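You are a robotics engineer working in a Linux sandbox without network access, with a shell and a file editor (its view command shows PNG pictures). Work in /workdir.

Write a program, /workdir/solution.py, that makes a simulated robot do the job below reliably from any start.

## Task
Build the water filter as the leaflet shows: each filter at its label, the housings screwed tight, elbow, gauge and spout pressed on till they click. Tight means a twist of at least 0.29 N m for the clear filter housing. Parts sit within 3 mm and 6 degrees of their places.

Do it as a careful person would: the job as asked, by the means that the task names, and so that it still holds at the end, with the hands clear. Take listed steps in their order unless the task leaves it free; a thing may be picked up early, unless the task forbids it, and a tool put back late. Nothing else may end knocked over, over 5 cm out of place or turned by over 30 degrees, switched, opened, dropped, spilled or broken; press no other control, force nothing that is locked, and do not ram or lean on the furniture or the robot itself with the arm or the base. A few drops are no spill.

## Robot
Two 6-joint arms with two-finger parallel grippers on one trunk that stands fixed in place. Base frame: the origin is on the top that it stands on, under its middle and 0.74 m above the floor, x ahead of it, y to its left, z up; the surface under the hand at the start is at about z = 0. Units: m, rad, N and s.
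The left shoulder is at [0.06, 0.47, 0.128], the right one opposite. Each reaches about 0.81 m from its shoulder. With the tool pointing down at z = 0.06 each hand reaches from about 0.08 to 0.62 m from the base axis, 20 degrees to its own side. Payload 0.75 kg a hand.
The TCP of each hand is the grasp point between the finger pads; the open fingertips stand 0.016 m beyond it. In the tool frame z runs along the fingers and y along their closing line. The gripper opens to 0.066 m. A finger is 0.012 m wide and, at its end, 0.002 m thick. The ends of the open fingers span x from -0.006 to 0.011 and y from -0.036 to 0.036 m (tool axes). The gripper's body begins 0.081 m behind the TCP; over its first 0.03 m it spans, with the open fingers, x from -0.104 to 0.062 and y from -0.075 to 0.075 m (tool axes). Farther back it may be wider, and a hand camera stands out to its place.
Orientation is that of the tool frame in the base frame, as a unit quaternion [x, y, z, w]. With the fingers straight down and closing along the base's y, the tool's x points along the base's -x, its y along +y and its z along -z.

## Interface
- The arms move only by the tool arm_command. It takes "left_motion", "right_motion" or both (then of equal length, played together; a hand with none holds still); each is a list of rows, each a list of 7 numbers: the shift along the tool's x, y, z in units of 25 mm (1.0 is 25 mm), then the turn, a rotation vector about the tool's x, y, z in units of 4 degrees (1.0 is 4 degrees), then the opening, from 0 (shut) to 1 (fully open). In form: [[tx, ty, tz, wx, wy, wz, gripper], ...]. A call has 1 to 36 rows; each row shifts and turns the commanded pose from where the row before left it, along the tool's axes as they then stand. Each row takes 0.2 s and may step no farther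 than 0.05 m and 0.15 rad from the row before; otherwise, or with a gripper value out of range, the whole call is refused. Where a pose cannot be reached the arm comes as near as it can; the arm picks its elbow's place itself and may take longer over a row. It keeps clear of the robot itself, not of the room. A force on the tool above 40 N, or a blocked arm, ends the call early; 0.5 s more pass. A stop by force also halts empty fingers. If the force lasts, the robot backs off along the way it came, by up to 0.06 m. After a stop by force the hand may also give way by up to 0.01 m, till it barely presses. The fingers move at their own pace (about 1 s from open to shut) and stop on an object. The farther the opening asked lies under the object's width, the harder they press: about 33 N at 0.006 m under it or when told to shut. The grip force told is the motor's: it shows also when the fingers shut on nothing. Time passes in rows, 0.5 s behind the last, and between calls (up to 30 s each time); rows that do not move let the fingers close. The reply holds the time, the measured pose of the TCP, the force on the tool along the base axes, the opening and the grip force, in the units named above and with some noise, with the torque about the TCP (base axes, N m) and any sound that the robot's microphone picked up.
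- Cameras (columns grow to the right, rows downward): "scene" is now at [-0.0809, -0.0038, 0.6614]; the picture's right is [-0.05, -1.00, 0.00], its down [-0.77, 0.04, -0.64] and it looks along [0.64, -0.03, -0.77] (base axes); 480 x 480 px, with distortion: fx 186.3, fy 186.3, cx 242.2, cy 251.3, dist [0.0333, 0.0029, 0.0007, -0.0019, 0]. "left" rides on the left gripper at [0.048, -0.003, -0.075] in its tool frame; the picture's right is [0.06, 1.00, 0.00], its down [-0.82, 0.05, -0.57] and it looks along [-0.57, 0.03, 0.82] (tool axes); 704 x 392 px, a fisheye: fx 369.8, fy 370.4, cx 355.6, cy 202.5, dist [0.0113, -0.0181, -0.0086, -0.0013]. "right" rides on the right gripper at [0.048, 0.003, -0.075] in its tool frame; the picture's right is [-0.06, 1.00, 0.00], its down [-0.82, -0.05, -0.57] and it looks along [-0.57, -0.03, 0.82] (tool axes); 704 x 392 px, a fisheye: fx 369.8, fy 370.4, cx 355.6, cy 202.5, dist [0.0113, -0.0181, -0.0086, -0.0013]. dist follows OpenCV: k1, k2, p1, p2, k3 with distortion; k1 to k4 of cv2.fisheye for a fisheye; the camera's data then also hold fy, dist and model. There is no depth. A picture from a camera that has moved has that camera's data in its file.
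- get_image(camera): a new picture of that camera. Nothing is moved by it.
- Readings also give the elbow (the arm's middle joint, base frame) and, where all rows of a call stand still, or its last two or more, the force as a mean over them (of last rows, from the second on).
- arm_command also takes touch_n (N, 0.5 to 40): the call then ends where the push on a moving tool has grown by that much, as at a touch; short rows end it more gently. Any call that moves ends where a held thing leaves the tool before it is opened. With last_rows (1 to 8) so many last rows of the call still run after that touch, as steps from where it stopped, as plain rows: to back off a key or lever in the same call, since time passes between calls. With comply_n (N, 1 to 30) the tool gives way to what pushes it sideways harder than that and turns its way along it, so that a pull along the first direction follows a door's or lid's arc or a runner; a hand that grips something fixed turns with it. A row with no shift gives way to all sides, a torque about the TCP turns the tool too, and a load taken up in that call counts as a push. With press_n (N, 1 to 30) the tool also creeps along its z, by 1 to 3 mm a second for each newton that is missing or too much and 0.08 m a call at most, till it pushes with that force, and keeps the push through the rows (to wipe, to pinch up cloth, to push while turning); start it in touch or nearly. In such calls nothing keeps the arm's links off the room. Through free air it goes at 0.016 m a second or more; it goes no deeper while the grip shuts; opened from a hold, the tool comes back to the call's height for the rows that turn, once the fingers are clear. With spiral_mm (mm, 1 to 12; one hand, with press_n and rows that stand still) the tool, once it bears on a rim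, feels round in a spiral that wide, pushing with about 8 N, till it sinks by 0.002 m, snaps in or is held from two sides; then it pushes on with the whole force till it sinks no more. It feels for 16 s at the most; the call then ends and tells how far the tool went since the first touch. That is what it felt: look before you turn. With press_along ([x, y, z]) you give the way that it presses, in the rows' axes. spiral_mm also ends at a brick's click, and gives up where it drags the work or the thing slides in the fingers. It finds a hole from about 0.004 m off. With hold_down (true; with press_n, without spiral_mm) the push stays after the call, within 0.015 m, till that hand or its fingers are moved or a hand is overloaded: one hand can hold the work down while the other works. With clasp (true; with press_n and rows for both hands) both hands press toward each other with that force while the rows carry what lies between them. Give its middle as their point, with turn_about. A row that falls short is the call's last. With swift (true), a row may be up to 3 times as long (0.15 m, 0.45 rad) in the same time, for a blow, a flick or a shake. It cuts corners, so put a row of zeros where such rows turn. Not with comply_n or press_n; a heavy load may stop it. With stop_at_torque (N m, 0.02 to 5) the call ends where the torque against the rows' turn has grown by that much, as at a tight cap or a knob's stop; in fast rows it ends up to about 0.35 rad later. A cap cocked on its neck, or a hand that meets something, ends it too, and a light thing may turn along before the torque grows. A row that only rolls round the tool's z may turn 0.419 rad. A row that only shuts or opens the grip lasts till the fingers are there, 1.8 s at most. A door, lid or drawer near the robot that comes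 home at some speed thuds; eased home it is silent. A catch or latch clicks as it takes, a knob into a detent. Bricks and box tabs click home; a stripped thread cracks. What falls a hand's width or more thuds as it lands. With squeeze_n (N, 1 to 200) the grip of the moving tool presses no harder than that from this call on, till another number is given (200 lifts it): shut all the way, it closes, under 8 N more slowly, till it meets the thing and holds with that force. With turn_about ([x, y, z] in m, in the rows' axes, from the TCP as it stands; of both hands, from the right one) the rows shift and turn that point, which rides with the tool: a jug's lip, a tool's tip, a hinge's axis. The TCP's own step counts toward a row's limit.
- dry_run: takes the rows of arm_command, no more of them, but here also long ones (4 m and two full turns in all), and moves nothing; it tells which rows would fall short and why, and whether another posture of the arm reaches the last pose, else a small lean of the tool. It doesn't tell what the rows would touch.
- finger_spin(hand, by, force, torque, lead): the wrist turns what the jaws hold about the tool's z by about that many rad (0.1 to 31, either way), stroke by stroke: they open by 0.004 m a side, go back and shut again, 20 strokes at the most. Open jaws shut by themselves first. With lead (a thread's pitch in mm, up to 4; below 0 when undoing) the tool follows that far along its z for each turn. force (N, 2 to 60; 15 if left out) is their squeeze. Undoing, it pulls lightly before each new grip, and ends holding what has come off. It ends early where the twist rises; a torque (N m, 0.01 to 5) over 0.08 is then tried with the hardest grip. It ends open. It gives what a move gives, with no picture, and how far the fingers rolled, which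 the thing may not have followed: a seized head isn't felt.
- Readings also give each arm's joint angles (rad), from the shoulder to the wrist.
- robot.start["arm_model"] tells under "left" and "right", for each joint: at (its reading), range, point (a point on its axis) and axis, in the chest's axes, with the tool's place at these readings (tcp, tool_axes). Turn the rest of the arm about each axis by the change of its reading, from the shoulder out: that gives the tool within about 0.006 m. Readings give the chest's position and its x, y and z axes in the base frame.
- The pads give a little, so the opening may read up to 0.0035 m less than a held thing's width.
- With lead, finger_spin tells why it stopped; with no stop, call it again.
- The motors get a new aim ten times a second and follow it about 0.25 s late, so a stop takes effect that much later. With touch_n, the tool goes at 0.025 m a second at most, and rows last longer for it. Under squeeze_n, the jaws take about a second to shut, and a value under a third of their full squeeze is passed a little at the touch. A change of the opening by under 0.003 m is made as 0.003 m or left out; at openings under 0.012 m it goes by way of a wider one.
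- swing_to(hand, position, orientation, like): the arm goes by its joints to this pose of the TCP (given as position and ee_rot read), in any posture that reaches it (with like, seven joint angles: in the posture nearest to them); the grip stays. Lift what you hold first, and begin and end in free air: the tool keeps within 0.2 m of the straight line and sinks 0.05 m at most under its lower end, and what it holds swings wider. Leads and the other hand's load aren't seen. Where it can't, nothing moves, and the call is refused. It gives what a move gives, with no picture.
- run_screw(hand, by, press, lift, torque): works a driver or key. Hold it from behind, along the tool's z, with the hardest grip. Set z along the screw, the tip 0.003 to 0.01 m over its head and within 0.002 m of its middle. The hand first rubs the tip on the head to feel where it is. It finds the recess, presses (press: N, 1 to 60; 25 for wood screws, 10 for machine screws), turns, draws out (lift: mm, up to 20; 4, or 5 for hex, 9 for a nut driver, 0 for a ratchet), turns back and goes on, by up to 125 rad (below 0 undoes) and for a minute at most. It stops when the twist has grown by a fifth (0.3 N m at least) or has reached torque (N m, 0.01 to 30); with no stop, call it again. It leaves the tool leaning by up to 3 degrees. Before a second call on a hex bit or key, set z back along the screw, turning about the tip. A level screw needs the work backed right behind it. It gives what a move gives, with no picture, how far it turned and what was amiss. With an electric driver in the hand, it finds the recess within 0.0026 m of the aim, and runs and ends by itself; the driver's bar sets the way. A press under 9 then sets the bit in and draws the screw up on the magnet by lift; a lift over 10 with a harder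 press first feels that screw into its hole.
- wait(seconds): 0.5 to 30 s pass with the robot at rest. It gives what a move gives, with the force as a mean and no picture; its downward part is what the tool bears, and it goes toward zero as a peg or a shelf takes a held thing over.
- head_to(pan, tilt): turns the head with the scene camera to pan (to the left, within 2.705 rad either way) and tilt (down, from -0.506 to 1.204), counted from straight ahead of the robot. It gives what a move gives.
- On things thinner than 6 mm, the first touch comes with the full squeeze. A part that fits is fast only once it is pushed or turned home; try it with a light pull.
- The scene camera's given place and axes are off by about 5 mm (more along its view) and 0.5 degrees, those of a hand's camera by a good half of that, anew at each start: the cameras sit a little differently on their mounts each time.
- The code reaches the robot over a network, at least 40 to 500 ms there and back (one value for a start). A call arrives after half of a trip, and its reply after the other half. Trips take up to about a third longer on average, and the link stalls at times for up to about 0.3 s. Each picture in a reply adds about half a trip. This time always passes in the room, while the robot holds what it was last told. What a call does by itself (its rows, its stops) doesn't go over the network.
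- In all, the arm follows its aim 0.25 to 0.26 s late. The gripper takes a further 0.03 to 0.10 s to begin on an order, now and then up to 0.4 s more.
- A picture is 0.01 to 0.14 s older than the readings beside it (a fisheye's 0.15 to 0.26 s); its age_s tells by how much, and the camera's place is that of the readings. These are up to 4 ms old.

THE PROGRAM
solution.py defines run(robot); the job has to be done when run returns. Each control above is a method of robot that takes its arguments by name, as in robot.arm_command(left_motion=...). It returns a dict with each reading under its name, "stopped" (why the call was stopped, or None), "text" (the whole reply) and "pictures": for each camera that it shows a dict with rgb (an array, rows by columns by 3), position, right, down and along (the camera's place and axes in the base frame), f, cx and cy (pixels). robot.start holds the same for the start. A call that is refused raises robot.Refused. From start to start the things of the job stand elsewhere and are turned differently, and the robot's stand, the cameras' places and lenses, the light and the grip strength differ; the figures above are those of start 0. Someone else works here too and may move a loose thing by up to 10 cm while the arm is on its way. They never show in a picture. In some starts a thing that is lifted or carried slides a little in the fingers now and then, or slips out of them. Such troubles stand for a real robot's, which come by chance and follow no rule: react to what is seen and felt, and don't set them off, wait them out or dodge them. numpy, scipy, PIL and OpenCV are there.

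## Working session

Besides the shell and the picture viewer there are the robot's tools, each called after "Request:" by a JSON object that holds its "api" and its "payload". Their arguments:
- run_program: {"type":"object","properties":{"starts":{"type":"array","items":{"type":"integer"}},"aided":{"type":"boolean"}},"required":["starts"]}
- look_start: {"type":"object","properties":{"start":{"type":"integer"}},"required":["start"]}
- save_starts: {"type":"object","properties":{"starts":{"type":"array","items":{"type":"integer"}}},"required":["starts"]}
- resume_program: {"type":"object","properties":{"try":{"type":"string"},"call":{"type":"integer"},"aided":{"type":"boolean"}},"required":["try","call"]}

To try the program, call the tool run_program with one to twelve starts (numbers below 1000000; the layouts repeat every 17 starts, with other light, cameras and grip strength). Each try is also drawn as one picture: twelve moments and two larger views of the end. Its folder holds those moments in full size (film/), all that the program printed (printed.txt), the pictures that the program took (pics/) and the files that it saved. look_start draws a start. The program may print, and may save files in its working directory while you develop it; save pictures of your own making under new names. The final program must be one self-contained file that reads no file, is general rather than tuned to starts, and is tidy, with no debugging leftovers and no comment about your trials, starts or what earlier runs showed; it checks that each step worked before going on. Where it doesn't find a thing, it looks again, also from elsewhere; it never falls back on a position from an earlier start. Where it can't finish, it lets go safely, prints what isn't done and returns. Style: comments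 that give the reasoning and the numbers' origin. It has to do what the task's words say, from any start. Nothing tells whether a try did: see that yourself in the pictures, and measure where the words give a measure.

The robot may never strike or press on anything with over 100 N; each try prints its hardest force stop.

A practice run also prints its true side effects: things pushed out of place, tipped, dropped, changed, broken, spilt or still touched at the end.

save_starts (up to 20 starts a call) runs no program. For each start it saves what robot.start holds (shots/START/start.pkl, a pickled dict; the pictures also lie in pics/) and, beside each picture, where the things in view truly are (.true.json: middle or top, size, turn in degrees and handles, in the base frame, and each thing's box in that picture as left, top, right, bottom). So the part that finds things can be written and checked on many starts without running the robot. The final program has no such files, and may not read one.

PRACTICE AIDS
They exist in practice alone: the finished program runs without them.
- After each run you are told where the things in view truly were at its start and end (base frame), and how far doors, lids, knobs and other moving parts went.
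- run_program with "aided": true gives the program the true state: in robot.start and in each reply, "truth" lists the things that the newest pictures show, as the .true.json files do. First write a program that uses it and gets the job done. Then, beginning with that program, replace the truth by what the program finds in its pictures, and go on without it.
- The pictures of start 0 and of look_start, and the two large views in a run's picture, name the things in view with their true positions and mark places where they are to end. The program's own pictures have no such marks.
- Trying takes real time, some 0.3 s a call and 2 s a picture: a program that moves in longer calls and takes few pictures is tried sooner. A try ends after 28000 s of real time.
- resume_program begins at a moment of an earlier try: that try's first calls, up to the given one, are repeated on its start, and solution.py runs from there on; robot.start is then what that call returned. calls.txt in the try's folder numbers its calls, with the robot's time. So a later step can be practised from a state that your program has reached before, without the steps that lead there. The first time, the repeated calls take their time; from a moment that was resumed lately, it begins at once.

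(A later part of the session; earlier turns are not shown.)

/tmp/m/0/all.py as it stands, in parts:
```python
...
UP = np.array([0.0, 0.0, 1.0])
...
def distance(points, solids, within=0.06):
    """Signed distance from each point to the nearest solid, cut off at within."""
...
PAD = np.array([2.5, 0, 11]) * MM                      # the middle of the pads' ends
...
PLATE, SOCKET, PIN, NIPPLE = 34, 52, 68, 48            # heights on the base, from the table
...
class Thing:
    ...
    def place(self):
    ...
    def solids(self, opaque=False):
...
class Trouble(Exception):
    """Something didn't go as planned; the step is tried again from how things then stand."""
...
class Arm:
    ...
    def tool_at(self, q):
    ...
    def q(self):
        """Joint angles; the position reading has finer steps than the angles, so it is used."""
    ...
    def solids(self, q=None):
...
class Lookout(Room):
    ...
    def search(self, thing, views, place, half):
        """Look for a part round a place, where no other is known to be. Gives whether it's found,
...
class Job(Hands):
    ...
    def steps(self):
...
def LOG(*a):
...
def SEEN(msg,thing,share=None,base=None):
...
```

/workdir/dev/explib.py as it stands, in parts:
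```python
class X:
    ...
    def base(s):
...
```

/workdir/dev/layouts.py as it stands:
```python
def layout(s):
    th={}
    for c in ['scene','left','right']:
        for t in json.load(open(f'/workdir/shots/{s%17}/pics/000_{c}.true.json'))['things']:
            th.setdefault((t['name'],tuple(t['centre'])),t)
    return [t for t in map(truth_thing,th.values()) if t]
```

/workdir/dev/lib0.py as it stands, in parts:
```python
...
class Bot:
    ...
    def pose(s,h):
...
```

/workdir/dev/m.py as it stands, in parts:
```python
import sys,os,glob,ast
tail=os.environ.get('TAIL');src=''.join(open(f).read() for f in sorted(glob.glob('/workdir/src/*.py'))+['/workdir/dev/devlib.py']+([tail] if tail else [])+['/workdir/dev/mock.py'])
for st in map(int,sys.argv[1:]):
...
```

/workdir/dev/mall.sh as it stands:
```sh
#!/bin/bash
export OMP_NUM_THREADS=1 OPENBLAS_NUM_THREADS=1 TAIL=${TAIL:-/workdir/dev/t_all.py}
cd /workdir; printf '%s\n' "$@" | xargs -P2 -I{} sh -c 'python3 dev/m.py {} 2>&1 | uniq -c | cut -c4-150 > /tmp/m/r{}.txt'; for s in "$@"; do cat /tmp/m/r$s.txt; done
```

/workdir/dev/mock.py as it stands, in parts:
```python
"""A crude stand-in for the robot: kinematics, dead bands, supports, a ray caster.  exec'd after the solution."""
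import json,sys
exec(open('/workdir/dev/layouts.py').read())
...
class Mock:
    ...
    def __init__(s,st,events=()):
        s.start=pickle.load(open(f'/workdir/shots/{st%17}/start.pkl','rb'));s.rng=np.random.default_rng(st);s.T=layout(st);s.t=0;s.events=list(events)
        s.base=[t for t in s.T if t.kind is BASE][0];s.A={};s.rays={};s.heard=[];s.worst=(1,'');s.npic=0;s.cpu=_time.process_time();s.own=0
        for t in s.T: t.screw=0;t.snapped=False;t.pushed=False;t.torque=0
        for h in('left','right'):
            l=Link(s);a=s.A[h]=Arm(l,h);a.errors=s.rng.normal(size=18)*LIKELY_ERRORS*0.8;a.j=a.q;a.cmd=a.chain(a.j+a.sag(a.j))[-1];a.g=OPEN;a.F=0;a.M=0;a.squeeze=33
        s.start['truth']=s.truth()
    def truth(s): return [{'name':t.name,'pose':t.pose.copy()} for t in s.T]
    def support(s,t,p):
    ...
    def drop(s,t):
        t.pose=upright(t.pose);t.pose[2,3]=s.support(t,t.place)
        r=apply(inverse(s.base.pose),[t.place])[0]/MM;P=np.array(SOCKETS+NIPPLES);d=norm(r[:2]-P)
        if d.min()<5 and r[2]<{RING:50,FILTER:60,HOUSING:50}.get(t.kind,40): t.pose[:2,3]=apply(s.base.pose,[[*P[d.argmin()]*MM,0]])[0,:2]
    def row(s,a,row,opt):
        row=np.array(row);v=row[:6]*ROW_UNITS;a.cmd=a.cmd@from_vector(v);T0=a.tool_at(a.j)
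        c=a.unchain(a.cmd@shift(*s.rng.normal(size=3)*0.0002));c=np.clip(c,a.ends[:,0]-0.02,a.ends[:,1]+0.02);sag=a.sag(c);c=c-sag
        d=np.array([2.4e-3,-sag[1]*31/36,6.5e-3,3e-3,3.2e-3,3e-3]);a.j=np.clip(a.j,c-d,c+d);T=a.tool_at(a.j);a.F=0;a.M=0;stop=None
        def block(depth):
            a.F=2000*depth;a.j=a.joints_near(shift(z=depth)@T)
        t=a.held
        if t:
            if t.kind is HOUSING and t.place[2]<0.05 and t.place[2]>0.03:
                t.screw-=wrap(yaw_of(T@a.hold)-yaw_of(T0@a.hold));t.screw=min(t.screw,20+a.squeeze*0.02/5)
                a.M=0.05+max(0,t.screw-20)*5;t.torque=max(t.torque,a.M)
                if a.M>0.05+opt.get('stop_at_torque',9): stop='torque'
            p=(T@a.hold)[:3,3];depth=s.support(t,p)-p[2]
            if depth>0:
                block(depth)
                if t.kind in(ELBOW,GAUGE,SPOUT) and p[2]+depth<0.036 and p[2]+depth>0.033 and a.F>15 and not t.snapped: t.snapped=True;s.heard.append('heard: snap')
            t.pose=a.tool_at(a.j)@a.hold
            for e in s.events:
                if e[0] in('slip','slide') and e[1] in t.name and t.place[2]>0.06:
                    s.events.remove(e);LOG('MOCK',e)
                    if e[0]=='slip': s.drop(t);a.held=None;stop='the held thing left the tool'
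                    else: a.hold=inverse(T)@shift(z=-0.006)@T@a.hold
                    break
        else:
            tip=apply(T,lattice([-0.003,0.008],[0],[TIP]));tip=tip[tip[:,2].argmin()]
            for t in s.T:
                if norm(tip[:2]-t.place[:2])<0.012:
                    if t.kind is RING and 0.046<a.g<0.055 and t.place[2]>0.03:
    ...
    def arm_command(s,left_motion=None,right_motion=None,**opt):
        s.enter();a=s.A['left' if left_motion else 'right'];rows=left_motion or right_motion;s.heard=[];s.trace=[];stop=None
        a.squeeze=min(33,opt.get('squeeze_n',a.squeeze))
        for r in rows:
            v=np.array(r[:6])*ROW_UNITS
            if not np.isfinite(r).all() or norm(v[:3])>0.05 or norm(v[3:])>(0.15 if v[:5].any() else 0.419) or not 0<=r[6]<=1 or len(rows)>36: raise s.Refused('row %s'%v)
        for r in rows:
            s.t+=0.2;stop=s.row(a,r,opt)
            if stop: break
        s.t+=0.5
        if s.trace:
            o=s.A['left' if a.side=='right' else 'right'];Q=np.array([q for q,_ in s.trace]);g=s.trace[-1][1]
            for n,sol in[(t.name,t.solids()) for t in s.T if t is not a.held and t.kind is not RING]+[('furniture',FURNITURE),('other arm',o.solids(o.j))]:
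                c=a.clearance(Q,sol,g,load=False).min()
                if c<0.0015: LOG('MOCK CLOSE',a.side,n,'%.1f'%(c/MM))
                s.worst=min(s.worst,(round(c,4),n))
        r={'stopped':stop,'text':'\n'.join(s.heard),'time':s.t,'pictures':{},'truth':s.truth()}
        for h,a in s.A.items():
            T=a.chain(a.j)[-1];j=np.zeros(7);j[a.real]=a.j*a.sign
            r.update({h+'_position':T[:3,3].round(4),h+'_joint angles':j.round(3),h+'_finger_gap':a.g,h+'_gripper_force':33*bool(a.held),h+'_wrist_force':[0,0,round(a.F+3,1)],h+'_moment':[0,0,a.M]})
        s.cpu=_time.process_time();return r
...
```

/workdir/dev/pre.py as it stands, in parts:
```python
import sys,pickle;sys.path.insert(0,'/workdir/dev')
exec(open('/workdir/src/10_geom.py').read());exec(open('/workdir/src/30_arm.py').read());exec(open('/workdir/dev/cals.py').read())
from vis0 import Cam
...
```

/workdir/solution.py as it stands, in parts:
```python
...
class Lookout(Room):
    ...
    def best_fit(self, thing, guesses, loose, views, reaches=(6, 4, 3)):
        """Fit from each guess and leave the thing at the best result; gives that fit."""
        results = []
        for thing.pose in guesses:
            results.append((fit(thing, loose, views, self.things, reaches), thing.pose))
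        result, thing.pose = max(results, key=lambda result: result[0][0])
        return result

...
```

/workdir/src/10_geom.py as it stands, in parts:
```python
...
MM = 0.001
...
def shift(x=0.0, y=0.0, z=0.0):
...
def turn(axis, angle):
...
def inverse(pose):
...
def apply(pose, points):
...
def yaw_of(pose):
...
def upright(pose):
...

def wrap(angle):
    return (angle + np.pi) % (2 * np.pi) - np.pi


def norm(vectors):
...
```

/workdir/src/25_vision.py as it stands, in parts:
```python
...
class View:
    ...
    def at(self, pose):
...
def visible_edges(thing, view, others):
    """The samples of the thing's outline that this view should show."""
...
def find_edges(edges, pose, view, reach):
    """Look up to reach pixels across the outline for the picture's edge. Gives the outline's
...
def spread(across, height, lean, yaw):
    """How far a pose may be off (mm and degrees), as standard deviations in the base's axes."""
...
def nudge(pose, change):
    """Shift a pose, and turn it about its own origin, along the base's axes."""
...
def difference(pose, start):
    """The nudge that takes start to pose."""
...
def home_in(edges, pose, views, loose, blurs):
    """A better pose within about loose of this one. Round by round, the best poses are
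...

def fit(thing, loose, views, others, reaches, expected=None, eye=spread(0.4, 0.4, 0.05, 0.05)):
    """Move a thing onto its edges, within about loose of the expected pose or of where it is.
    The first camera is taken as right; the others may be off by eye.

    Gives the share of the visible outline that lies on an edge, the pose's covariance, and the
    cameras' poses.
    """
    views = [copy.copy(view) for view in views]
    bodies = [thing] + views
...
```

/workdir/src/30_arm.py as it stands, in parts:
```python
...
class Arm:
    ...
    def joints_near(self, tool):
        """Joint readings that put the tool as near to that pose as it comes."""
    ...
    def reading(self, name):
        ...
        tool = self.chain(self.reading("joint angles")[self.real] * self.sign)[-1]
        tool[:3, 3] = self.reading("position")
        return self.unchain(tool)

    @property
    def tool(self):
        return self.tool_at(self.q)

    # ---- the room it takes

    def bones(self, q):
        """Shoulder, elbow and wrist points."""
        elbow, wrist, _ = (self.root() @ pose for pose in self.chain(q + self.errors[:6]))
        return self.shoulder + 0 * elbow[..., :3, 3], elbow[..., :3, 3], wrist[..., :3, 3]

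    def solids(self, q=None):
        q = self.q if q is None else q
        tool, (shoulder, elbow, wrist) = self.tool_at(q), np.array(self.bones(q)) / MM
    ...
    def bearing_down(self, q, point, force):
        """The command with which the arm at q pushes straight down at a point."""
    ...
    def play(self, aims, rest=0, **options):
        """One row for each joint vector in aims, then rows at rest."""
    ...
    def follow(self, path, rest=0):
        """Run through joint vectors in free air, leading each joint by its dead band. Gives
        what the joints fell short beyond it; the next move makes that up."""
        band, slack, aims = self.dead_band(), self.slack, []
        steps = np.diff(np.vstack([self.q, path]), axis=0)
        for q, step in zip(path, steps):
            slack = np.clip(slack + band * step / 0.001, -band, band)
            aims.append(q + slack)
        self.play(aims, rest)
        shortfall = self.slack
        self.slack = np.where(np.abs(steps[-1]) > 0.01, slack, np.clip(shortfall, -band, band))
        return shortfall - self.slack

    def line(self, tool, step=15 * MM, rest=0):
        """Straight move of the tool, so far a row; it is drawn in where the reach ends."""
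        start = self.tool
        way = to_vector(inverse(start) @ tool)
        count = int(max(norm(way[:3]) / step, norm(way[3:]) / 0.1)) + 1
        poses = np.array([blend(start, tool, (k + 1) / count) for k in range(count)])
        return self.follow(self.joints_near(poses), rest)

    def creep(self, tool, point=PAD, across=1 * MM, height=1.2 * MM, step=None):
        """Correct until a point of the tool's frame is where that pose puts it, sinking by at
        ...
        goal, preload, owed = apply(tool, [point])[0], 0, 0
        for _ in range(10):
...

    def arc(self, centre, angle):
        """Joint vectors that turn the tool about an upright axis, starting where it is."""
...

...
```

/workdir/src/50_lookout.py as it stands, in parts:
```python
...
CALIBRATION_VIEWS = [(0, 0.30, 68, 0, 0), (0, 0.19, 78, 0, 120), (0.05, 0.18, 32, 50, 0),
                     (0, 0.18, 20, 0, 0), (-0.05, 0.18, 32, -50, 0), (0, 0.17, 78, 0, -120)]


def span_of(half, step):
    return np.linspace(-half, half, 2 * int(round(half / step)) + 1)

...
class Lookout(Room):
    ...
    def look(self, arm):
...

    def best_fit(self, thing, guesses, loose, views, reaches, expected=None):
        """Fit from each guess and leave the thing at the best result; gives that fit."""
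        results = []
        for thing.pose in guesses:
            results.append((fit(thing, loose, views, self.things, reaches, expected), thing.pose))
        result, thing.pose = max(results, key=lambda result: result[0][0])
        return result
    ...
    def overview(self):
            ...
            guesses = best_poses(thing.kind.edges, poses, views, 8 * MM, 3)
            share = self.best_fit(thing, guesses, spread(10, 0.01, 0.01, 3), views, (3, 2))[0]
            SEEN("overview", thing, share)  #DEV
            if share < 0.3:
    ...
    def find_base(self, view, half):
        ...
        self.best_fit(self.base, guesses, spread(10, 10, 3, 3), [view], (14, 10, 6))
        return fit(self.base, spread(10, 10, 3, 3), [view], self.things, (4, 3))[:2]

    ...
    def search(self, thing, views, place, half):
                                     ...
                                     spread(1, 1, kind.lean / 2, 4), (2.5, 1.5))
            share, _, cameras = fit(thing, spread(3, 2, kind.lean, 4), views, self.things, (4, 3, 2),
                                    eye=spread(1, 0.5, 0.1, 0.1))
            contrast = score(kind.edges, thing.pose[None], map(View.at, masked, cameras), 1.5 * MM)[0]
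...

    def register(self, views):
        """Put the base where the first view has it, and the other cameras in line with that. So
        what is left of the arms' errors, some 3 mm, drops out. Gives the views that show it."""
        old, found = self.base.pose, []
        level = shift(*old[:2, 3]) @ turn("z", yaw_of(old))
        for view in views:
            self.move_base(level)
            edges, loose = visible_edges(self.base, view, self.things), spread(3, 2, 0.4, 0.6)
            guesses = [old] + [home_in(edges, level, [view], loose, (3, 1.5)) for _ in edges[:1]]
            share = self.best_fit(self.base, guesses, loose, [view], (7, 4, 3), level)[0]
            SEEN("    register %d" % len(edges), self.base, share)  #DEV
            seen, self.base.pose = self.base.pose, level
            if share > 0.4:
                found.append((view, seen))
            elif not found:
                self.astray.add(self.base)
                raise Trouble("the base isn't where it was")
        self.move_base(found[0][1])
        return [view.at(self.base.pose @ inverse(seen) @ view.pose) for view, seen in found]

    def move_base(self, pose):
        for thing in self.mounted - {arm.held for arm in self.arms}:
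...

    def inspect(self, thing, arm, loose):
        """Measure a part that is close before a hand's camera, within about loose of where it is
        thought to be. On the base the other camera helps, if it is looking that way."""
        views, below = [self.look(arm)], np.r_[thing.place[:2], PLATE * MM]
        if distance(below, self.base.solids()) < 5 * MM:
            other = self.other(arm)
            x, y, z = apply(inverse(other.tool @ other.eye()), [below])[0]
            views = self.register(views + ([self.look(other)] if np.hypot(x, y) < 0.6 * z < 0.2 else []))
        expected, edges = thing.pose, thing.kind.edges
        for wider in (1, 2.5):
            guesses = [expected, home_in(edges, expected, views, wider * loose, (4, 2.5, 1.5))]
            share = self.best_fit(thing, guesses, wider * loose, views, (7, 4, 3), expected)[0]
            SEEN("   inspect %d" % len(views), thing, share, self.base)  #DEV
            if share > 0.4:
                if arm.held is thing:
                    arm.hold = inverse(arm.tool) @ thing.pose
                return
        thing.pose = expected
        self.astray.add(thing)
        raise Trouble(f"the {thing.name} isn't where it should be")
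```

```bash
cd /workdir && head -12 /tmp/m/2/out.txt | cut -c1-150; python3 - <<'EOF'
def sub(p,a,b):
    s=open(p).read();assert a in s,(p,a);open(p,'w').write(s.replace(a,b))
p='/workdir/src/25_vision.py';s=open(p).read()
a=s.index('def fit(thing')
s=s[:a]+'''def fit(subjects, views, others, reaches, eye=spread(1, 0.5, 0.1, 0.1)):
    """Move things onto their edges. subjects: (thing, expected pose, how far it may be off).
    The first camera is taken as right; the others may be off by eye.

    Gives, for the first thing, the share of its visible outline that lies on an edge and its
    pose's covariance; and the cameras' poses.
    """
    things, expected, loose = zip(*subjects)
    views = [view.at(view.pose) for view in views]
    bodies = [*things, *views]
    stiffness = np.concatenate([*loose, eye / 1000] + [eye] * (len(views) - 1)) ** -2.0
    moved = np.concatenate([difference(thing.pose, pose) for thing, pose in zip(things, expected)]
                           + [np.zeros(6)] * len(views))
    sights = [(t, v, visible_edges(thing, view, others))
              for t, thing in enumerate(things) for v, view in enumerate(views, len(things))]
    sights = [sight for sight in sights if len(sight[2])]
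    count = sum(len(edges) for t, _, edges in sights if t == 0)
    if not count:
        return 0.0, np.diag(loose[0] ** 2), [view.pose for view in views]
    for reach in reaches:
        blocks = []
        for t, v, edges in sights:
            point, normal, scale, offset, found = find_edges(edges, bodies[t].pose, bodies[v], reach)
            block = np.zeros((len(edges), len(moved)))
            for index, sign in ((t, 1), (v, -1)):
                lever = np.cross(point - bodies[index].pose[:3, 3], normal)
                block[:, 6 * index:6 * index + 6] = sign * scale[:, None] * np.c_[normal, lever]
            blocks.append((block, offset, found))
        slopes, offset, found = (np.concatenate(column) for column in zip(*blocks))
        change = np.zeros(len(moved))
        for width in np.geomspace(reach, max(reach / 5, 0.7), 5):      # outliers fade out
            weight = found / (1 + ((offset - slopes @ change) / width) ** 2) ** 2
            firmness = slopes.T @ (slopes * weight[:, None]) + np.diag(stiffness)
            change = np.linalg.solve(firmness, slopes.T @ (weight * offset) - stiffness * moved)
        moved += change
        for body, step in zip(bodies, change.reshape(-1, 6)):
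            body.pose = nudge(body.pose, step)
    on_edge = found & (np.abs(offset - slopes @ change) < 1.2)
    return on_edge[:count].sum() / (count + 4), inverse(firmness)[:6, :6], [v.pose for v in views]

'''
open(p,'w').write(s)
p='/workdir/src/50_lookout.py'
sub(p,'''    def best_fit(self, thing, guesses, loose, views, reaches, expected=None):
        """Fit from each guess and leave the thing at the best result; gives that fit."""
        results = []
        for thing.pose in guesses:
            results.append((fit(thing, loose, views, self.things, reaches, expected), thing.pose))
''','''    def best_fit(self, thing, guesses, loose, views, reaches, expected=None, **options):
        """Fit from each guess and leave the thing at the best result; gives that fit."""
        results = []
        for guess in guesses:
            thing.pose = guess
            subject = thing, guess if expected is None else expected, loose
            results.append((fit([subject], views, self.things, reaches, **options), thing.pose))
''')
sub(p,'''        return fit(self.base, spread(10, 10, 3, 3), [view], self.things, (4, 3))[:2]''','''        return self.best_fit(self.base, self.base.pose @ MIX_UPS, spread(10, 10, 3, 3), [view], (6, 4, 3))[:2]''')
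sub(p,'''            share, _, cameras = fit(thing, spread(3, 2, kind.lean, 4), views, self.things, (4, 3, 2),
                                    eye=spread(1, 0.5, 0.1, 0.1))''','''            share, _, cameras = fit([(thing, thing.pose, spread(3, 2, kind.lean, 4))], views,
                                    self.things, (4, 3, 2))''')
sub(p,'''            share = self.best_fit(thing, guesses, spread(10, 0.01, 0.01, 3), views, (3, 2))[0]
''','''            if thing is self.base:
                guesses = (guesses[:, None] @ MIX_UPS).reshape(-1, 4, 4)
            share = self.best_fit(thing, guesses, spread(10, 0.01, 0.01, 3), views, (3, 2))[0]
''')
sub(p,'''def span_of(''','''# The base's sockets look alike: one may be taken for its neighbour, and the row for its reverse.
MIX_UPS = (shift(np.array([[0], [-0.09], [0.09]])) @ turn("z", [0, np.pi])).reshape(-1, 4, 4)
LEFT_OVER = spread(3, 2, 0.4, 0.6)                     # of the arms' errors, after the calibration


def span_of(''')
sub(p,'''(0, 0.17, 78, 0, -120)]


''','''(0, 0.17, 78, 0, -120)]
''')
s=open(p).read()
a=s.index('    def register(self');b=s.index('    def move_base')
s=s[:a]+'''    def register(self, views):
        """Put the base where the first view that shows it has it, and the others in line with that."""
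        old, seen = self.base.pose, {}
        for view in views:
            edges = visible_edges(self.base, view, self.things)
            if len(edges) > 20:
                guesses = old, home_in(edges, on_table(old), [view], LEFT_OVER, (3, 1.5))
                share = self.best_fit(self.base, guesses, LEFT_OVER, [view], (7, 4, 3), on_table(old))[0]
                SEEN("    register %d" % len(edges), self.base, share)  #DEV
                if share > 0.45:
                    seen[view] = self.base.pose
                self.base.pose = old
        if not seen:
            self.astray.add(self.base)
            raise Trouble("the base isn't where it was")
        self.move_base(next(iter(seen.values())))
        return [view.at(self.base.pose @ inverse(seen.get(view, self.base.pose)) @ view.pose)
                for view in views]

'''+s[b:]
a=s.index('    def inspect(self')
s=s[:a]+'''    def inspect(self, thing, arm, loose):
        """Measure a part that is close before a hand's camera, within about loose of where it is
        thought to be. Over the base, that is measured along with it, so that the arms' errors
        drop out; there the other camera helps, if it is looking that way."""
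        views, below = [self.look(arm)], np.r_[thing.place[:2], PLATE * MM]
        over_base = distance(below, self.base.solids()) < 5 * MM
        if over_base:
            other = self.other(arm)
            x, y, z = apply(inverse(other.tool @ other.eye()), [below])[0]
            if np.hypot(x, y) < 0.6 * z < 0.22:
                views.append(self.look(other))
            views = self.register(views)
        expected = thing.pose
        for loose in (loose, 2.5 * loose):
            guesses = expected, home_in(thing.kind.edges, expected, views, loose, (4, 2.5, 1.5))
            share = self.best_fit(thing, guesses, loose, views, (7, 4, 3), expected)[0]
            if over_base and share > 0.3:
                old = self.base.pose
                share = fit([(thing, expected, loose), (self.base, on_table(old), LEFT_OVER)],
                            views, self.things, (5, 3), LEFT_OVER)[0]
                found, base, self.base.pose = thing.pose, self.base.pose, old
                self.move_base(base)
                thing.pose = found
            SEEN("   inspect %d" % len(views), thing, share, self.base)  #DEV
            if share > 0.4:
                if arm.held is thing:
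                    arm.hold = inverse(arm.tool) @ thing.pose
                return
        thing.pose = expected
        self.astray.add(thing)
        raise Trouble(f"the {thing.name} isn't where it should be")

'''
s=s.replace(", expected=None, **options)",", expected=None)").replace("reaches, **options)","reaches)")
open(p,'w').write(s)
sub('/workdir/src/10_geom.py','''def wrap(''','''def on_table(pose):
    return shift(*pose[:2, 3]) @ turn("z", yaw_of(pose))


def wrap(''')
p='/workdir/dev/mock.py'
sub(p,'''            t.pose=a.tool_at(a.j)@a.hold
''','''            t.pose=a.tool_at(a.j)@a.hold
            if getattr(t,'fixed',None) is not None and t.place[2]<0.0475:
                s.strain=max(s.strain,norm(apply(t.pose,[[0,0,t.kind.grips[a.f][2,3]]])[0,:2]-t.fixed));t.pose=upright(t.pose);t.pose[:2,3]=t.fixed
''')
sub(p,"t.pose[:2,3]=apply(s.base.pose,[[*P[d.argmin()]*MM,0]])[0,:2]","t.pose[:2,3]=t.fixed=apply(s.base.pose,[[*P[d.argmin()]*MM,0]])[0,:2]")
sub(p,"a.squeeze=33\n","a.squeeze=33;a.f=0\n")
sub(p,"s.trace=[];stop=None","s.trace=[];stop=None;s.strain=0")
sub(p,"        if s.trace:\n","        if s.strain>0.003: LOG('MOCK strain %.1f'%(s.strain/MM))\n        if s.trace:\n")
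EOF
sed -i 's/| uniq -c | cut -c4-150/| uniq -c | sed "s,np.float64,," | cut -c7-140/' dev/mall.sh; dev/mall.sh $(seq 0 16); grep -h strain /tmp/m/*/out.txt | awk '{print int($5)}' | sort -n | uniq -c | tr '\n' ';'
```

```text
[0 0s] STEP find base, trays and leaflet 0
[3 6s] overview base 0.99 at [288.4 -42.5  -0. ] lean 0.0 yaw -12.9 ERR [-9.3 -0.2 -0. ] 0.1
[3 6s] overview left tray 0.85 at [334.5 348.2   0. ] lean 0.0 yaw -3.9 ERR [-12.5   0.2  -0.5] 0.1
[3 6s] overview right tray 0.84 at [ 382.8 -326.8    0. ] lean 0.0 yaw 1.1 ERR [-2.2  3.2  0. ] 0.1
[3 6s] overview leaflet 0.93 at [612.9  16.6  -0. ] lean 0.0 yaw 0.6 ERR [-11.1   0.6  -0.5] 0.6
[3 6s] STEP calibrate the arms 0
[3 6s]   face left [300.  56.   1.] cost 1.3 sight 1.0
[5 10s] calibration base 0.71 at [264.3 -29.   -1. ] lean 6.2 yaw -11.7 ERR [-33.4  13.3  -1. ] 1.3
[5 10s]   misfit 2.9 [0.9]
[5 10s]   face left [280.  78.   1.] cost 1.2 sight 1.0
[7 15s] calibration base 0.62 at [233.8 -34.1  -1.8] lean 1.1 yaw -11.4 ERR [-63.9   8.2  -1.8] 1.6
[7 15s]   misfit 3.3 [1.1 1. ]
1 housing 3: the housing caught on an edge
5 elbow: no way to turn the elbow
1 0 BAD ['elbow'] sim 1017s cpu 21s calls 691 pics 169 real 41s ((0.003), 'base')
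1 filter 1: the filter caught on an edge
5 housing 3: no clear way for the left arm
1 withdrawing: no clear way for the left arm
1 1 BAD ['housing'] sim 904s cpu 21s calls 610 pics 150 real 39s ((-0.0371), 'other arm')
1 filter 3: the filter caught on an edge
1 gauge: no clear way for the right arm
2 spout: the base isn't where it was
1 2 OK sim 953s cpu 27s calls 639 pics 167 real 52s ((0.0024), 'base')
1 housing 2: the housing caught on an edge
1 3 OK sim 1012s cpu 29s calls 667 pics 151 real 54s ((0.0024), 'base')
1 4 OK sim 999s cpu 29s calls 662 pics 155 real 54s ((0.0025), 'base')
1 filter 1: no clear way for the left arm
1 filter 2: the filter caught on an edge
1 elbow: the elbow has clicked, but doesn't look straight
3 elbow: the elbow isn't where it should be
5 gauge: no clear way for the right arm
1 withdrawing: no clear way for the right arm
5 spout: no clear way for the right arm
1 withdrawing: no clear way for the right arm
1 5 BAD ['gauge', 'spout'] sim 911s cpu 27s calls 610 pics 152 real 55s ((0.0019), 'base')
1 housing 1: the housing isn't down on its ring
1 elbow: the elbow has clicked, but doesn't look straight
1 elbow: the elbow isn't where it should be
5 spout: the base isn't where it was
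1 6 BAD ['spout'] sim 1088s cpu 31s calls 703 pics 171 real 57s ((-0.0007), 'spout')
2 calibrate the arms: the views of the base disagree; it may have been moved
1 spout: the base isn't where it was
1 spout: the spout has clicked, but doesn't look straight
1 7 OK sim 1013s cpu 28s calls 680 pics 183 real 55s ((0.0031), 'base')
2 housing 3: the housing isn't down on its ring
4 spout: the spout didn't get within reach of its place
1 spout: the fingers met something on their way to the spout
1 8 BAD ['spout'] sim 1119s cpu 33s calls 688 pics 154 real 61s ((-0.0194), 'other arm')
1 housing 3: the housing isn't down on its ring
1 elbow: the elbow has clicked, but doesn't look straight
1 spout: the spout caught on an edge
1 9 OK sim 983s cpu 26s calls 657 pics 168 real 52s ((0.0024), 'base')
1 gauge: the gauge caught on an edge
1 spout: the base isn't where it was
1 10 OK sim 987s cpu 26s calls 664 pics 162 real 50s ((-0.0129), 'other arm')
2 elbow: the elbow has clicked, but doesn't look straight
3 elbow: the fingers didn't close on the elbow
2 spout: the spout has clicked, but doesn't look straight
1 11 OK sim 1094s cpu 30s calls 742 pics 183 real 61s ((0.0), 'elbow')
1 spout: the base isn't where it was
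1 12 OK sim 966s cpu 28s calls 639 pics 163 real 57s ((0.0018), 'base')
1 spout: the base isn't where it was
1 spout: no clear way for the left arm
1 spout: the base isn't where it was
1 13 OK sim 1064s cpu 29s calls 683 pics 158 real 57s ((-0.0464), 'other arm')
1 filter 1: the filter caught on an edge
1 filter 2: the filter caught on an edge
1 spout: the base isn't where it was
1 spout: no clear way for the left arm
1 14 OK sim 1075s cpu 31s calls 711 pics 165 real 58s ((-0.0628), 'other arm')
2 housing 3: the housing isn't down on its ring
1 15 OK sim 1091s cpu 27s calls 720 pics 171 real 55s ((-0.0032), 'housing')
1 elbow: the elbow has clicked, but doesn't look straight
4 gauge: no clear way for the left arm
1 gauge: the gauge caught on an edge
1 16 BAD ['gauge'] sim 965s cpu 28s calls 637 pics 158 real 53s ((0.0007), 'housing')
    118 3;     44 4;      5 5;      1 6;      3 7;
```

```bash
cd /workdir && f(){ grep -m1 -B$3 "$2" /tmp/m/$1/out.txt | cut -c1-135 | grep -v "${4:-zzz}"; echo; }; f 1 "CLOSE.*other" 8 "creep\|regis"; f 14 "CLOSE.*other" 9 "creep"; f 14 "caught" 8; f 3 "caught" 8; f 7 "disagree" 6
```

```text
[427 621s]   check housing [-0.3  0.1 -0.4] askew 0.6
[427 621s] STEP housing 3 0
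[427 621s]  plan housing left grip 0 19 turn 0 RELAY [160.   0.   0.] [inf inf inf 8.3 inf inf inf 8.3 inf inf inf 8.4 inf inf]
[429 625s]    inspect 1 housing 0.89 at [472.2 410.5   7.2] lean 0.4 ERR [-0.9  0.8  3.2]
[432 629s] MOCK gripped housing off [-2.7 -1.   0. ] z 101.8
[433 631s]   gripped gap 54.0 33 [0 0 3]
[434 632s] MOCK CLOSE left other arm -0.0

[536 779s]  plan elbow left grip 0 0 turn 0  [ 1. inf]
[539 789s]    inspect 1 elbow 0.67 at [159.5  -2.4  -0.5] lean 0.1 yaw -89.7 ERR [ 0.2 -0.1 -0.5] 0.0
[543 794s] MOCK gripped elbow off [-0.9 -0.7  0. ] z 27.2
[544 796s]   gripped gap 16.5 33 [0 0 3]
[545 797s]   face right [40.  20.   1.2] cost 2.6 sight 1.0
[545 797s] MOCK CLOSE right other arm -62.8

[206 298s]     creep [0.  0.5 5.2] [0 0 3]
[207 300s]     creep [0.  0.4 5.2] [0 0 3]
[210 301s]     register 24 base 0.86 at [359.7  24.4   0.1] lean 0.1 yaw -91.2 ERR [1.5 0.2 0.1] 0.5
[210 301s]     register 168 base 0.92 at [358.   24.1  -0.6] lean 0.2 yaw -91.6 ERR [-0.2 -0.2 -0.6] 0.0
[210 301s]    inspect 2 onbase filter 0.61 at [-90.3   0.3  77.2] lean 0.3 ERR [ 0.9 -0.7  0. ] sediment
[210 301s]   station 72 miss [0.3 0.3 5.2]
[210 301s]     creep [ 0.3  0.3 14.2] [0 0 3]
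[211 303s]     creep [ 0.8  1.  17.9] [0 0 3]
[212 304s] TROUBLE the filter caught on an edge

[349 520s]     register 86 base 0.92 at [323.5 -41.3  -0. ] lean 0.2 yaw -91.9 ERR [ 0.1  0.  -0. ] 0.0
[349 520s]    inspect 2 onbase housing 0.91 at [ -0.   -0.2 157.2] lean 0.0 ERR [-0.3  0.8 -0.4]
[349 520s]   station 157 miss [-0.2  0.   0.2]
[349 520s]     creep [-0.2  0.   9.2] [0 0 3]
[350 521s]     creep [-0.2 -0.   6.8] [0 0 3]
[351 522s]     creep [-0.3  0.3  4.7] [0 0 3]
[352 523s]     creep [-0.2  0.3  3.6] [0 0 3]
[353 524s]     creep [-0.1 -0.2  3.2] [0 0 3]
[354 525s] TROUBLE the housing caught on an edge

[11 22s]   face left [320.  32.   1.] cost 1.3 sight 1.0
[13 25s] calibration base 0.94 at [289.  -61.5   0.1] lean 0.1 yaw 10.9 ERR [-3.7 -7.3  0.1] -0.1
[13 25s]   misfit 0.9 [0.5 0.9 0.7 0.5 0.6]
[13 25s]   face left [300.  78.   1.] cost 0.6 sight 1.0
[15 30s] calibration base 0.87 at [200.4 -78.9  -0.6] lean 0.2 yaw 10.8 ERR [-92.3 -24.7  -0.6] -0.2
[15 30s]   misfit 74.1 [62.  74.1 55.3 28.  31.4 78.2]
[15 30s] TROUBLE the views of the base disagree; it may have been moved
```

```bash
cd /workdir && python3 - <<'EOF'
import pickle,numpy as np
np.set_printoptions(precision=1,suppress=True,linewidth=200)
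for st in (11,15):
  D=pickle.load(open(f'runs/017_start{st}/d.pkl','rb'))
  for side,r,seq in D[:3]+D[4:5]:
    c=np.array([s[0] for s in seq]);q=np.array([s[1] for s in seq]);t=np.array([s[2] for s in seq]);e=(c-q)
    o=[]
    for j in range(6):
        p=np.polyfit(t[:,j],e[:,j],1);res=e[:,j]-np.polyval(p,t[:,j]);o.append('K%4.0f res%.1f tau[%5.2f %5.2f]'%(-1/p[0],res.std()*1000,t[:,j].min(),t[:,j].max()))
    print(st,side[0],r,' | '.join(o[:5]))
side,r,seq=D[1];c=np.array([s[0] for s in seq]);q=np.array([s[1] for s in seq]);t=np.array([s[2] for s in seq])
print((c-c[0])[:,1]*1000);print((q-q[0])[:,1]*1000);print(t[:,1])
EOF
grep -m1 -B28 "caught" /tmp/m/14/out.txt | grep -v regis | cut -c1-90 | head -20
```

```text
11 l 0.36 K1019 res2.7 tau[-0.31  0.39] | K-7515 res9.5 tau[-0.80  0.66] | K 202 res3.5 tau[-2.23  1.95] | K  52 res2.3 tau[-0.19  0.22] | K-259 res3.3 tau[-1.28  0.91]
11 l 0.46 K 247 res2.3 tau[-0.62  0.58] | K-360 res10.7 tau[-0.97  0.86] | K 309 res3.7 tau[-2.13  2.12] | K  71 res2.8 tau[-0.31  0.25] | K-483 res3.1 tau[-1.49  1.18]
11 l 0.53 K 727 res1.8 tau[-0.89  0.68] | K-106 res12.4 tau[-1.16  1.07] | K 302 res6.2 tau[-2.49  2.30] | K 133 res3.0 tau[-0.39  0.26] | K-500 res5.4 tau[-2.12  1.63]
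11 r 0.46 K10865 res2.5 tau[-0.69  0.55] | K 267 res11.6 tau[-0.91  0.66] | K 227 res4.4 tau[-2.00  1.75] | K  95 res2.9 tau[-0.27  0.22] | K-271 res4.3 tau[-1.44  1.20]
15 l 0.36 K 233 res2.8 tau[-0.49  0.33] | K 116 res10.4 tau[-0.61  0.59] | K 199 res2.9 tau[-1.87  1.81] | K 100 res2.3 tau[-0.19  0.27] | K-167 res2.5 tau[-1.18  0.86]
15 l 0.46 K 395 res2.1 tau[-0.63  0.37] | K 355 res11.7 tau[-0.71  0.92] | K 291 res5.7 tau[-2.08  2.12] | K 308 res3.5 tau[-0.24  0.20] | K-487 res5.9 tau[-1.56  1.20]
15 l 0.53 K 353 res1.9 tau[-0.88  0.82] | K-420 res12.0 tau[-1.08  1.24] | K-1238 res6.5 tau[-2.73  2.31] | K  66 res3.6 tau[-0.33  0.32] | K 838 res5.3 tau[-2.01  1.58]
15 r 0.46 K-364 res2.3 tau[-0.36  0.53] | K 882 res11.4 tau[-1.11  0.86] | K 214 res5.7 tau[-2.07  1.94] | K  65 res2.3 tau[-0.19  0.26] | K-342 res5.2 tau[-1.42  1.17]
[  0.   0.   0.   0.   0.   0.   0.   0.   4.   8.  12.  16.  20.  24.  28.  32.  28.  24.  20.  16.  12.   8.   4.   0.  -4.  -8. -12. -16. -20. -24. -28. -32. -28. -24. -20. -16. -12.  -8.  -4.
   0.   4.   8.  12.  16.  20.  24.  28.  32.]
[ 0.   3.3  3.1  2.2  2.3  3.1  3.3  3.8  4.   8.  16.1 16.2 22.5 25.4 28.7 33.  33.1 32.8 33.1 34.4 34.  33.1 34.  29.6 22.1 21.7 16.9  9.7  5.7  3.  -4.7 -5.1 -6.  -6.  -6.  -7.2 -7.3 -6.6 -5.4
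 -4.2 -1.9 -1.2 10.5 13.1 17.4 21.1 28.9 32.2]
[-0.7 -0.6 -0.1 -0.4 -0.3 -0.2 -0.2 -0.1 -0.4 -0.4  0.5  0.3  0.4  0.3  0.4  0.5 -0.1  0.9 -0.4 -0.3  0.3  0.7 -0.1  0.  -0.2 -0.3  0.5  0.3  0.4  0.5  0.4 -0.1  0.4  0.4  0.7  0.1  0.5  0.3  0.4
  0.5  0.2 -0.2  0.3  0.1  0.7  0.7  0.   0.1]
[191 282s]     creep [1.1 0.2 3.1] [0 0 3]
[192 283s]     creep [-0.1  0.3  0. ] [0 0 3]
[192 283s] MOCK gripped sediment off [-2.3  2.1  0. ] z 79.5
[193 285s]   gripped gap 37.0 33 [0 0 3]
[194 286s]   face left [260.  20.   1.] cost 1.3 sight 1.0
[198 293s]    inspect 2 onbase filter 0.63 at [-88.3  -1.4  76.8] lean 2.4 ERR [ 0.2 -0.2 
[198 293s]     creep [-1.4 -1.7  4.8] [0 0 3]
[199 295s]     creep [0.7 0.7 5.3] [0 0 3]
[202 296s]    inspect 2 onbase filter 0.62 at [-90.1   0.6  79.3] lean 0.5 ERR [ 0.7 -0.8 
[202 296s]   station 72 miss [0.6 0.1 7.3]
[202 296s]     creep [0.6 0.1 7.3] [0 0 3]
[203 297s]     creep [0.3 0.6 5.2] [0 0 3]
[206 298s]    inspect 2 onbase filter 0.62 at [-90.5  -0.   77.2] lean 0.4 ERR [ 0.8 -0.9 
[206 298s]   station 72 miss [0.  0.5 5.2]
[206 298s]     creep [0.  0.5 5.2] [0 0 3]
[207 300s]     creep [0.  0.4 5.2] [0 0 3]
[210 301s]    inspect 2 onbase filter 0.61 at [-90.3   0.3  77.2] lean 0.3 ERR [ 0.9 -0.7 
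[210 301s]   station 72 miss [0.3 0.3 5.2]
[210 301s]     creep [ 0.3  0.3 14.2] [0 0 3]
[211 303s]     creep [ 0.8  1.  17.9] [0 0 3]
```

```bash
cd /workdir && cat > dev/f1.py <<'EOF'
import pickle,glob,numpy as np
np.set_printoptions(precision=1,suppress=True,linewidth=200)
def sup(r,h):
    p=np.array(r[h+'_position'])-[0.06,0.47 if h=='left' else -0.47,0.128];R=np.hypot(*p[:2]);ax=np.array([p[1],-p[0],0])/R
    return (np.cross(p,r[h+'_wrist_force'])+r[h+'_moment'])@ax/R,R,r[h+'_wrist_force'][2]
for d in sorted(glob.glob('runs/018*')):
    C=pickle.load(open(d+'/calls.pkl','rb'));o=[]
    for h in('left','right'):
        S=np.array([sup(c[2],h) for c in C if c[0]=='arm_command' and h+'_motion' in c[1]]);o.append('%s sup %5.1f..%4.1f Fz %5.1f..%4.1f'%(h[0],S[:,0].min(),S[:,0].max(),S[:,2].min(),S[:,2].max()))
    print(d[9:],' | '.join(o))
for n in('012','015','016'):
    L=pickle.load(open(glob.glob(f'runs/{n}*/log.pkl')[0],'rb'))
    for h in('left','right'):
        S=np.array([sup(l[2],h) for l in L if l[0]=='arm_command' and h+'_motion' in l[1]])
        if len(S): print(n,h,' '.join('%.0f/%.0f'%(s[0],s[2]) for s in S[:60]))
EOF
python3 dev/f1.py
```

```text
start0 l sup  -1.7.. 1.4 Fz  -3.3.. 3.6 | r sup  -1.6.. 1.4 Fz  -3.9.. 3.3
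start1 l sup  -1.1.. 0.4 Fz  -3.9.. 2.6 | r sup  -1.4.. 2.2 Fz  -2.0.. 2.6
start10 l sup  -1.8.. 0.9 Fz  -4.9.. 2.5 | r sup  -2.2.. 0.7 Fz  -5.2.. 2.5
start12 l sup  -2.1.. 0.0 Fz  -4.4.. 1.9 | r sup  -1.6.. 1.5 Fz  -3.9.. 2.0
start14 l sup  -2.1.. 0.6 Fz  -4.9.. 2.6 | r sup  -2.1.. 1.4 Fz  -3.6.. 2.7
start2 l sup  -1.2.. 1.7 Fz  -2.4.. 2.3 | r sup  -1.7.. 1.9 Fz  -4.1.. 3.5
start3 l sup  -1.7.. 2.0 Fz  -2.9.. 2.8 | r sup  -1.9.. 1.6 Fz  -4.5.. 2.9
start4 l sup  -0.9.. 2.2 Fz  -1.8.. 2.9 | r sup  -2.7.. 1.3 Fz  -5.0.. 3.7
start5 l sup  -1.2.. 1.3 Fz  -3.8.. 2.5 | r sup  -2.2.. 2.1 Fz  -5.1.. 2.3
start7 l sup  -1.4.. 1.0 Fz  -2.2.. 2.9 | r sup  -2.1.. 1.9 Fz  -4.1.. 3.0
start8 l sup  -1.0.. 0.6 Fz  -2.2.. 2.4 | r sup  -1.6.. 3.2 Fz  -3.4.. 3.3
start9 l sup  -1.2.. 2.1 Fz  -2.6.. 3.0 | r sup  -2.3.. 1.2 Fz  -5.1.. 2.4
```

```bash
cd /workdir && python3 - <<'EOF'
exec(open('dev/f1.py').read().split('for d in')[0])
for n in('010','012','014','015','016'):
    L=pickle.load(open(glob.glob(f'runs/{n}*/log.pkl')[0],'rb'))
    if n=='010': print([(l[0],type(l[1]).__name__,len(l)) for l in L[:4]])
    for h in('left','right'):
        S=np.array([sup(l[2],h) for l in L if isinstance(l[2],dict) and h+'_position' in l[2] and h in str(l[1])[:40]])
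        if len(S): print(n,h,' '.join('%.0f/%.0f'%(s[0],s[2]) for s in S[:48]))
EOF
```

```text
[('1', 'str', 4), ('8', 'str', 4), ('9', 'str', 4), ('11', 'str', 4)]
```

```bash
cd /workdir && python3 - <<'EOF'
exec(open('dev/f1.py').read().split('for d in')[0])
import re
for n in('008','010','012','014','015','016'):
    o=[]
    for f in glob.glob(f'runs/{n}*/out.txt'):
      for l in open(f):
        m=re.search(r'\] (.*?) ?(left|right) tcp \[(.*?)\] F \[(.*?)\] M \[(.*?)\]',l)
        if m:
            h=m[2];v=[np.array(m[k].split(),float) for k in(3,4,5)]
            s=sup({h+'_position':v[0]/1000,h+'_wrist_force':v[1],h+'_moment':v[2]},h);o.append('%s:%.0f/%.0f'%(m[1][:7],s[0],s[2]))
    print(n,' '.join(o[:45]))
EOF
```

```text
008 at ring:-3/-2 closed:-3/-3 down:2/2 at ring:2/1 closed:1/1 down:3/3 at ring:1/0 closed:2/1
010 pushed:15/16 pushed :29/34 pushed:15/17 pushed :30/35 pushed:10/10 pushed :21/23 pushed:12/13 pushed :21/24
012 at:2/3 closed:6/6 0.105:0/3 0.05:-1/0 0.018:1/1 0.012:2/2 0.006:12/13 0.0:20/21 spun:-0/-1 spun:-2/-3 spun:1/1 spun:-1/-0 spun:-0/-0 spun:-0/-0 spun:-0/-0 spun:0/0 at:2/3 closed:0/0 0.105:-0/2 0.05:2/2 0.018:2/2 0.012:1/1 0.006:11/12 0.0:16/17 spun:2/2 spun:-0/-1 spun:-1/-1 spun:-0/-0 spun:1/2 spun:-0/-1 spun:0/1 spun:-1/-1
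014 closed:0/-0 down:7/8 closed:1/0 on:2/2 2:2/1 5:4/2 8:4/4 11:16/16 14:21/22 18:23/23 22:26/26 26:26/25 closed:1/0 down:10/10 closed:1/-0 on:18/16 2:19/15 5:20/16 8:25/20 11:26/21 14:34/28 18:39/32 22:4/4 26:35/29
015 3:11/10 6:13/13 9:17/16 12:15/14
016 closed:1/1 :-3/-3 on:1/1 spiral:6/6 :-1/-2 closed:0/0 turned:0/-0 3:6/6 6:12/12 9:13/13 12:18/18 14:18/18 16:19/19 18:21/21 20:22/22 20:21/21 20:21/21 20:24/24 turned:2/2 -8:-0/0 -14:-6/-6
```

```bash
cd /workdir && python3 - <<'EOF'
def sub(p,a,b):
    s=open(p).read();assert a in s,(p,a);open(p,'w').write(s.replace(a,b))
p='src/30_arm.py';s=open(p).read()
a=s.index('    def creep(');b=s.index('    def arc(')
s=s[:a]+'''    def creep(self, tool, point=PAD, across=1 * MM, height=1.2 * MM, step=np.inf, firm=7):
        """Correct until a point of the tool's frame is where that pose puts it, sinking by at
        most step at a time, or until something bears the hand up with firm newtons.
        Gives how far above its goal the point has stayed."""
        goal = apply(tool, [point])[0]
        for left in range(12, -1, -1):
            miss = apply(self.tool, [point])[0] - goal
            LOG("    creep", miss / MM, "sup %.1f" % self.support(), "bend %.2f" % (self.q[2] - self.crook), self.slack[1:3] * 1000)  #DEV
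            if self.support() > firm:
                self.ease()
                break
            if not left or (abs(miss[2]) < height and norm(miss[:2]) < across):
                break
            aside = miss[:2] * (norm(miss[:2]) < across)
            self.line(shift(*aside, max(miss[2] - step, 0)) @ tool, 4 * MM)
        return miss[2]

    def ease(self):
        """Take back the part of the command that only presses."""
        self.slack = self.bearing_down(self.q, self.tool[:3, 3], self.support()) - self.q
        self.play([self.q])

'''+s[b:]
s=s.replace('''    # ---- the room it takes
''','''    def support(self):
        """How hard something bears the hand up. The shoulder's torque tells it to 3 N; the
        force reading as a whole has more of the joints' friction in it."""
        lever = self.reading("position") - self.shoulder
        torque = np.cross(lever, self.reading("wrist_force")) + self.reading("moment")
        return torque @ np.cross(lever, UP) / norm(lever[:2]) ** 2

    # ---- the room it takes
''')
s=s.replace('''leading each joint by its dead band. Gives
        what the joints fell short beyond it; the next move makes that up."""''','''leading each joint by its dead band. What
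        the joints fall short beyond that, the next move makes up."""''')
s=s.replace('''        shortfall = self.slack
        self.slack = np.where(np.abs(steps[-1]) > 0.01, slack, np.clip(shortfall, -band, band))
        return shortfall - self.slack
''','''        self.slack = np.where(np.abs(steps[-1]) > 0.01, slack, np.clip(self.slack, -band, band))
''').replace("        return self.follow(self.joints_near(poses), rest)","        self.follow(self.joints_near(poses), rest)")
open(p,'w').write(s)
sub('dev/mock.py',"h+'_wrist_force':[0,0,round(a.F+3,1)]","h+'_wrist_force':[0,0,round(a.F+1,1)]")
sub('dev/mock.py',"a.j=np.clip(a.j,c-d,c+d);","a.j=np.clip(a.j,c-d,c+d);a.c=c;")
sub('dev/mock.py',"        if s.trace:\n","        if os.environ.get('DBG'): LOG('        cmd',(a.c-a.j)[1:3]*1000)\n        if s.trace:\n")
sub('dev/mock.py',"import json,sys","import json,sys,os")
EOF
DBG=1 dev/mall.sh 14 3; grep -A70 "STEP filter 1 0" /tmp/m/14/out.txt | grep -v regis | cut -c1-100 | sed -n '2p;18,50p'
```

```text
5 elbow: no clear way for the right arm
1 withdrawing: no clear way for the left arm
1 withdrawing: no clear way for the right arm
5 gauge: no clear way for the left arm
1 withdrawing: no clear way for the left arm
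1 withdrawing: no clear way for the right arm
1 14 BAD ['elbow', 'gauge', 'spout'] sim 744s cpu 21s calls 495 pics 114 real 48s ((-0.0364), 'other arm')
1 3 OK sim 964s cpu 27s calls 636 pics 149 real 50s ((0.0019), 'base')
[177 264s]  plan filter right grip 2 3 turn 7  [inf 3.4]
[186 278s]         cmd [-8.3 -6.5]
[187 279s]   face left [260.  20.   1.] cost 1.3 sight 1.0
[187 279s]         cmd [10.5  4.4]
[188 281s]         cmd [-15.4   3.3]
[191 286s]    inspect 2 onbase filter 0.65 at [-88.8  -4.   77.1] lean 2.3 ERR [ 0.3 -0.3  0.1] sedi
[191 286s]     creep [-4.  -1.1  5.1] sup 1.0 bend 0.36 [-6.9  5. ]
[191 286s]         cmd [-16.7   6.5]
[192 288s]     creep [-0.9  1.   5.3] sup 1.0 bend 0.51 [-14.4   5. ]
[192 288s]         cmd [16.9  6.5]
[193 289s]     creep [0.4 0.3 3.6] sup 1.0 bend 0.51 [14.2  5. ]
[193 289s]         cmd [17.  -1.2]
[194 290s]     creep [ 0.4 -0.1  0.3] sup 1.0 bend 0.51 [14.2 -5. ]
[196 290s]    inspect 2 onbase filter 0.66 at [-89.9   0.2  72.2] lean 0.1 ERR [ 0.4 -0.4 -0. ] sedi
[196 290s]   station 72 miss [ 0.2 -0.1  0.2]
[196 290s]     creep [ 0.2 -0.1  9.2] sup 1.0 bend 0.51 [14.2 -5. ]
[196 290s]         cmd [-16.8   6.5]
[197 292s]     creep [ 0.2 -0.2  2.2] sup 1.0 bend 0.53 [-14.2   5. ]
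[197 292s]         cmd [-16.7   6.5]
[198 292s]     creep [ 0.1 -0.  -0.1] sup 1.0 bend 0.55 [-14.2   5. ]
[198 292s]     creep [ 0.2 -0.  10.9] sup 1.0 bend 0.55 [-14.2   5. ]
[198 292s]         cmd [-16.7   6.5]
[199 294s]     creep [ 0.  -0.2  6.2] sup 1.0 bend 0.57 [-12.9   3.8]
[199 294s]         cmd [-16.7   6.5]
[200 295s]     creep [ 0.1 -0.7  1. ] sup 1.0 bend 0.59 [-13.8   4. ]
[200 295s]         cmd [-14.9   2.5]
[201 296s]         cmd [-16.    6.5]
[202 298s]         cmd [-16.    6.5]
[205 300s]    inspect 2 onbase filter 0.73 at [-90.4   0.1  51.9] lean 1.4 ERR [-0.4  0.1 -0.1] sedi
[205 300s]   check filter [-0.4  0.1 -0.1] askew 1.4
[205 300s] STEP filter 2 0
[205 300s]  plan filter right grip 1 0 turn 10  [inf 1.1]
[205 300s]         cmd [-9.   4.2]
[207 304s]    inspect 1 filter 0.94 at [ 448.4 -275.8    2.5] lean 0.5 ERR [ 2.4 -0.  -1.5] carbon
```

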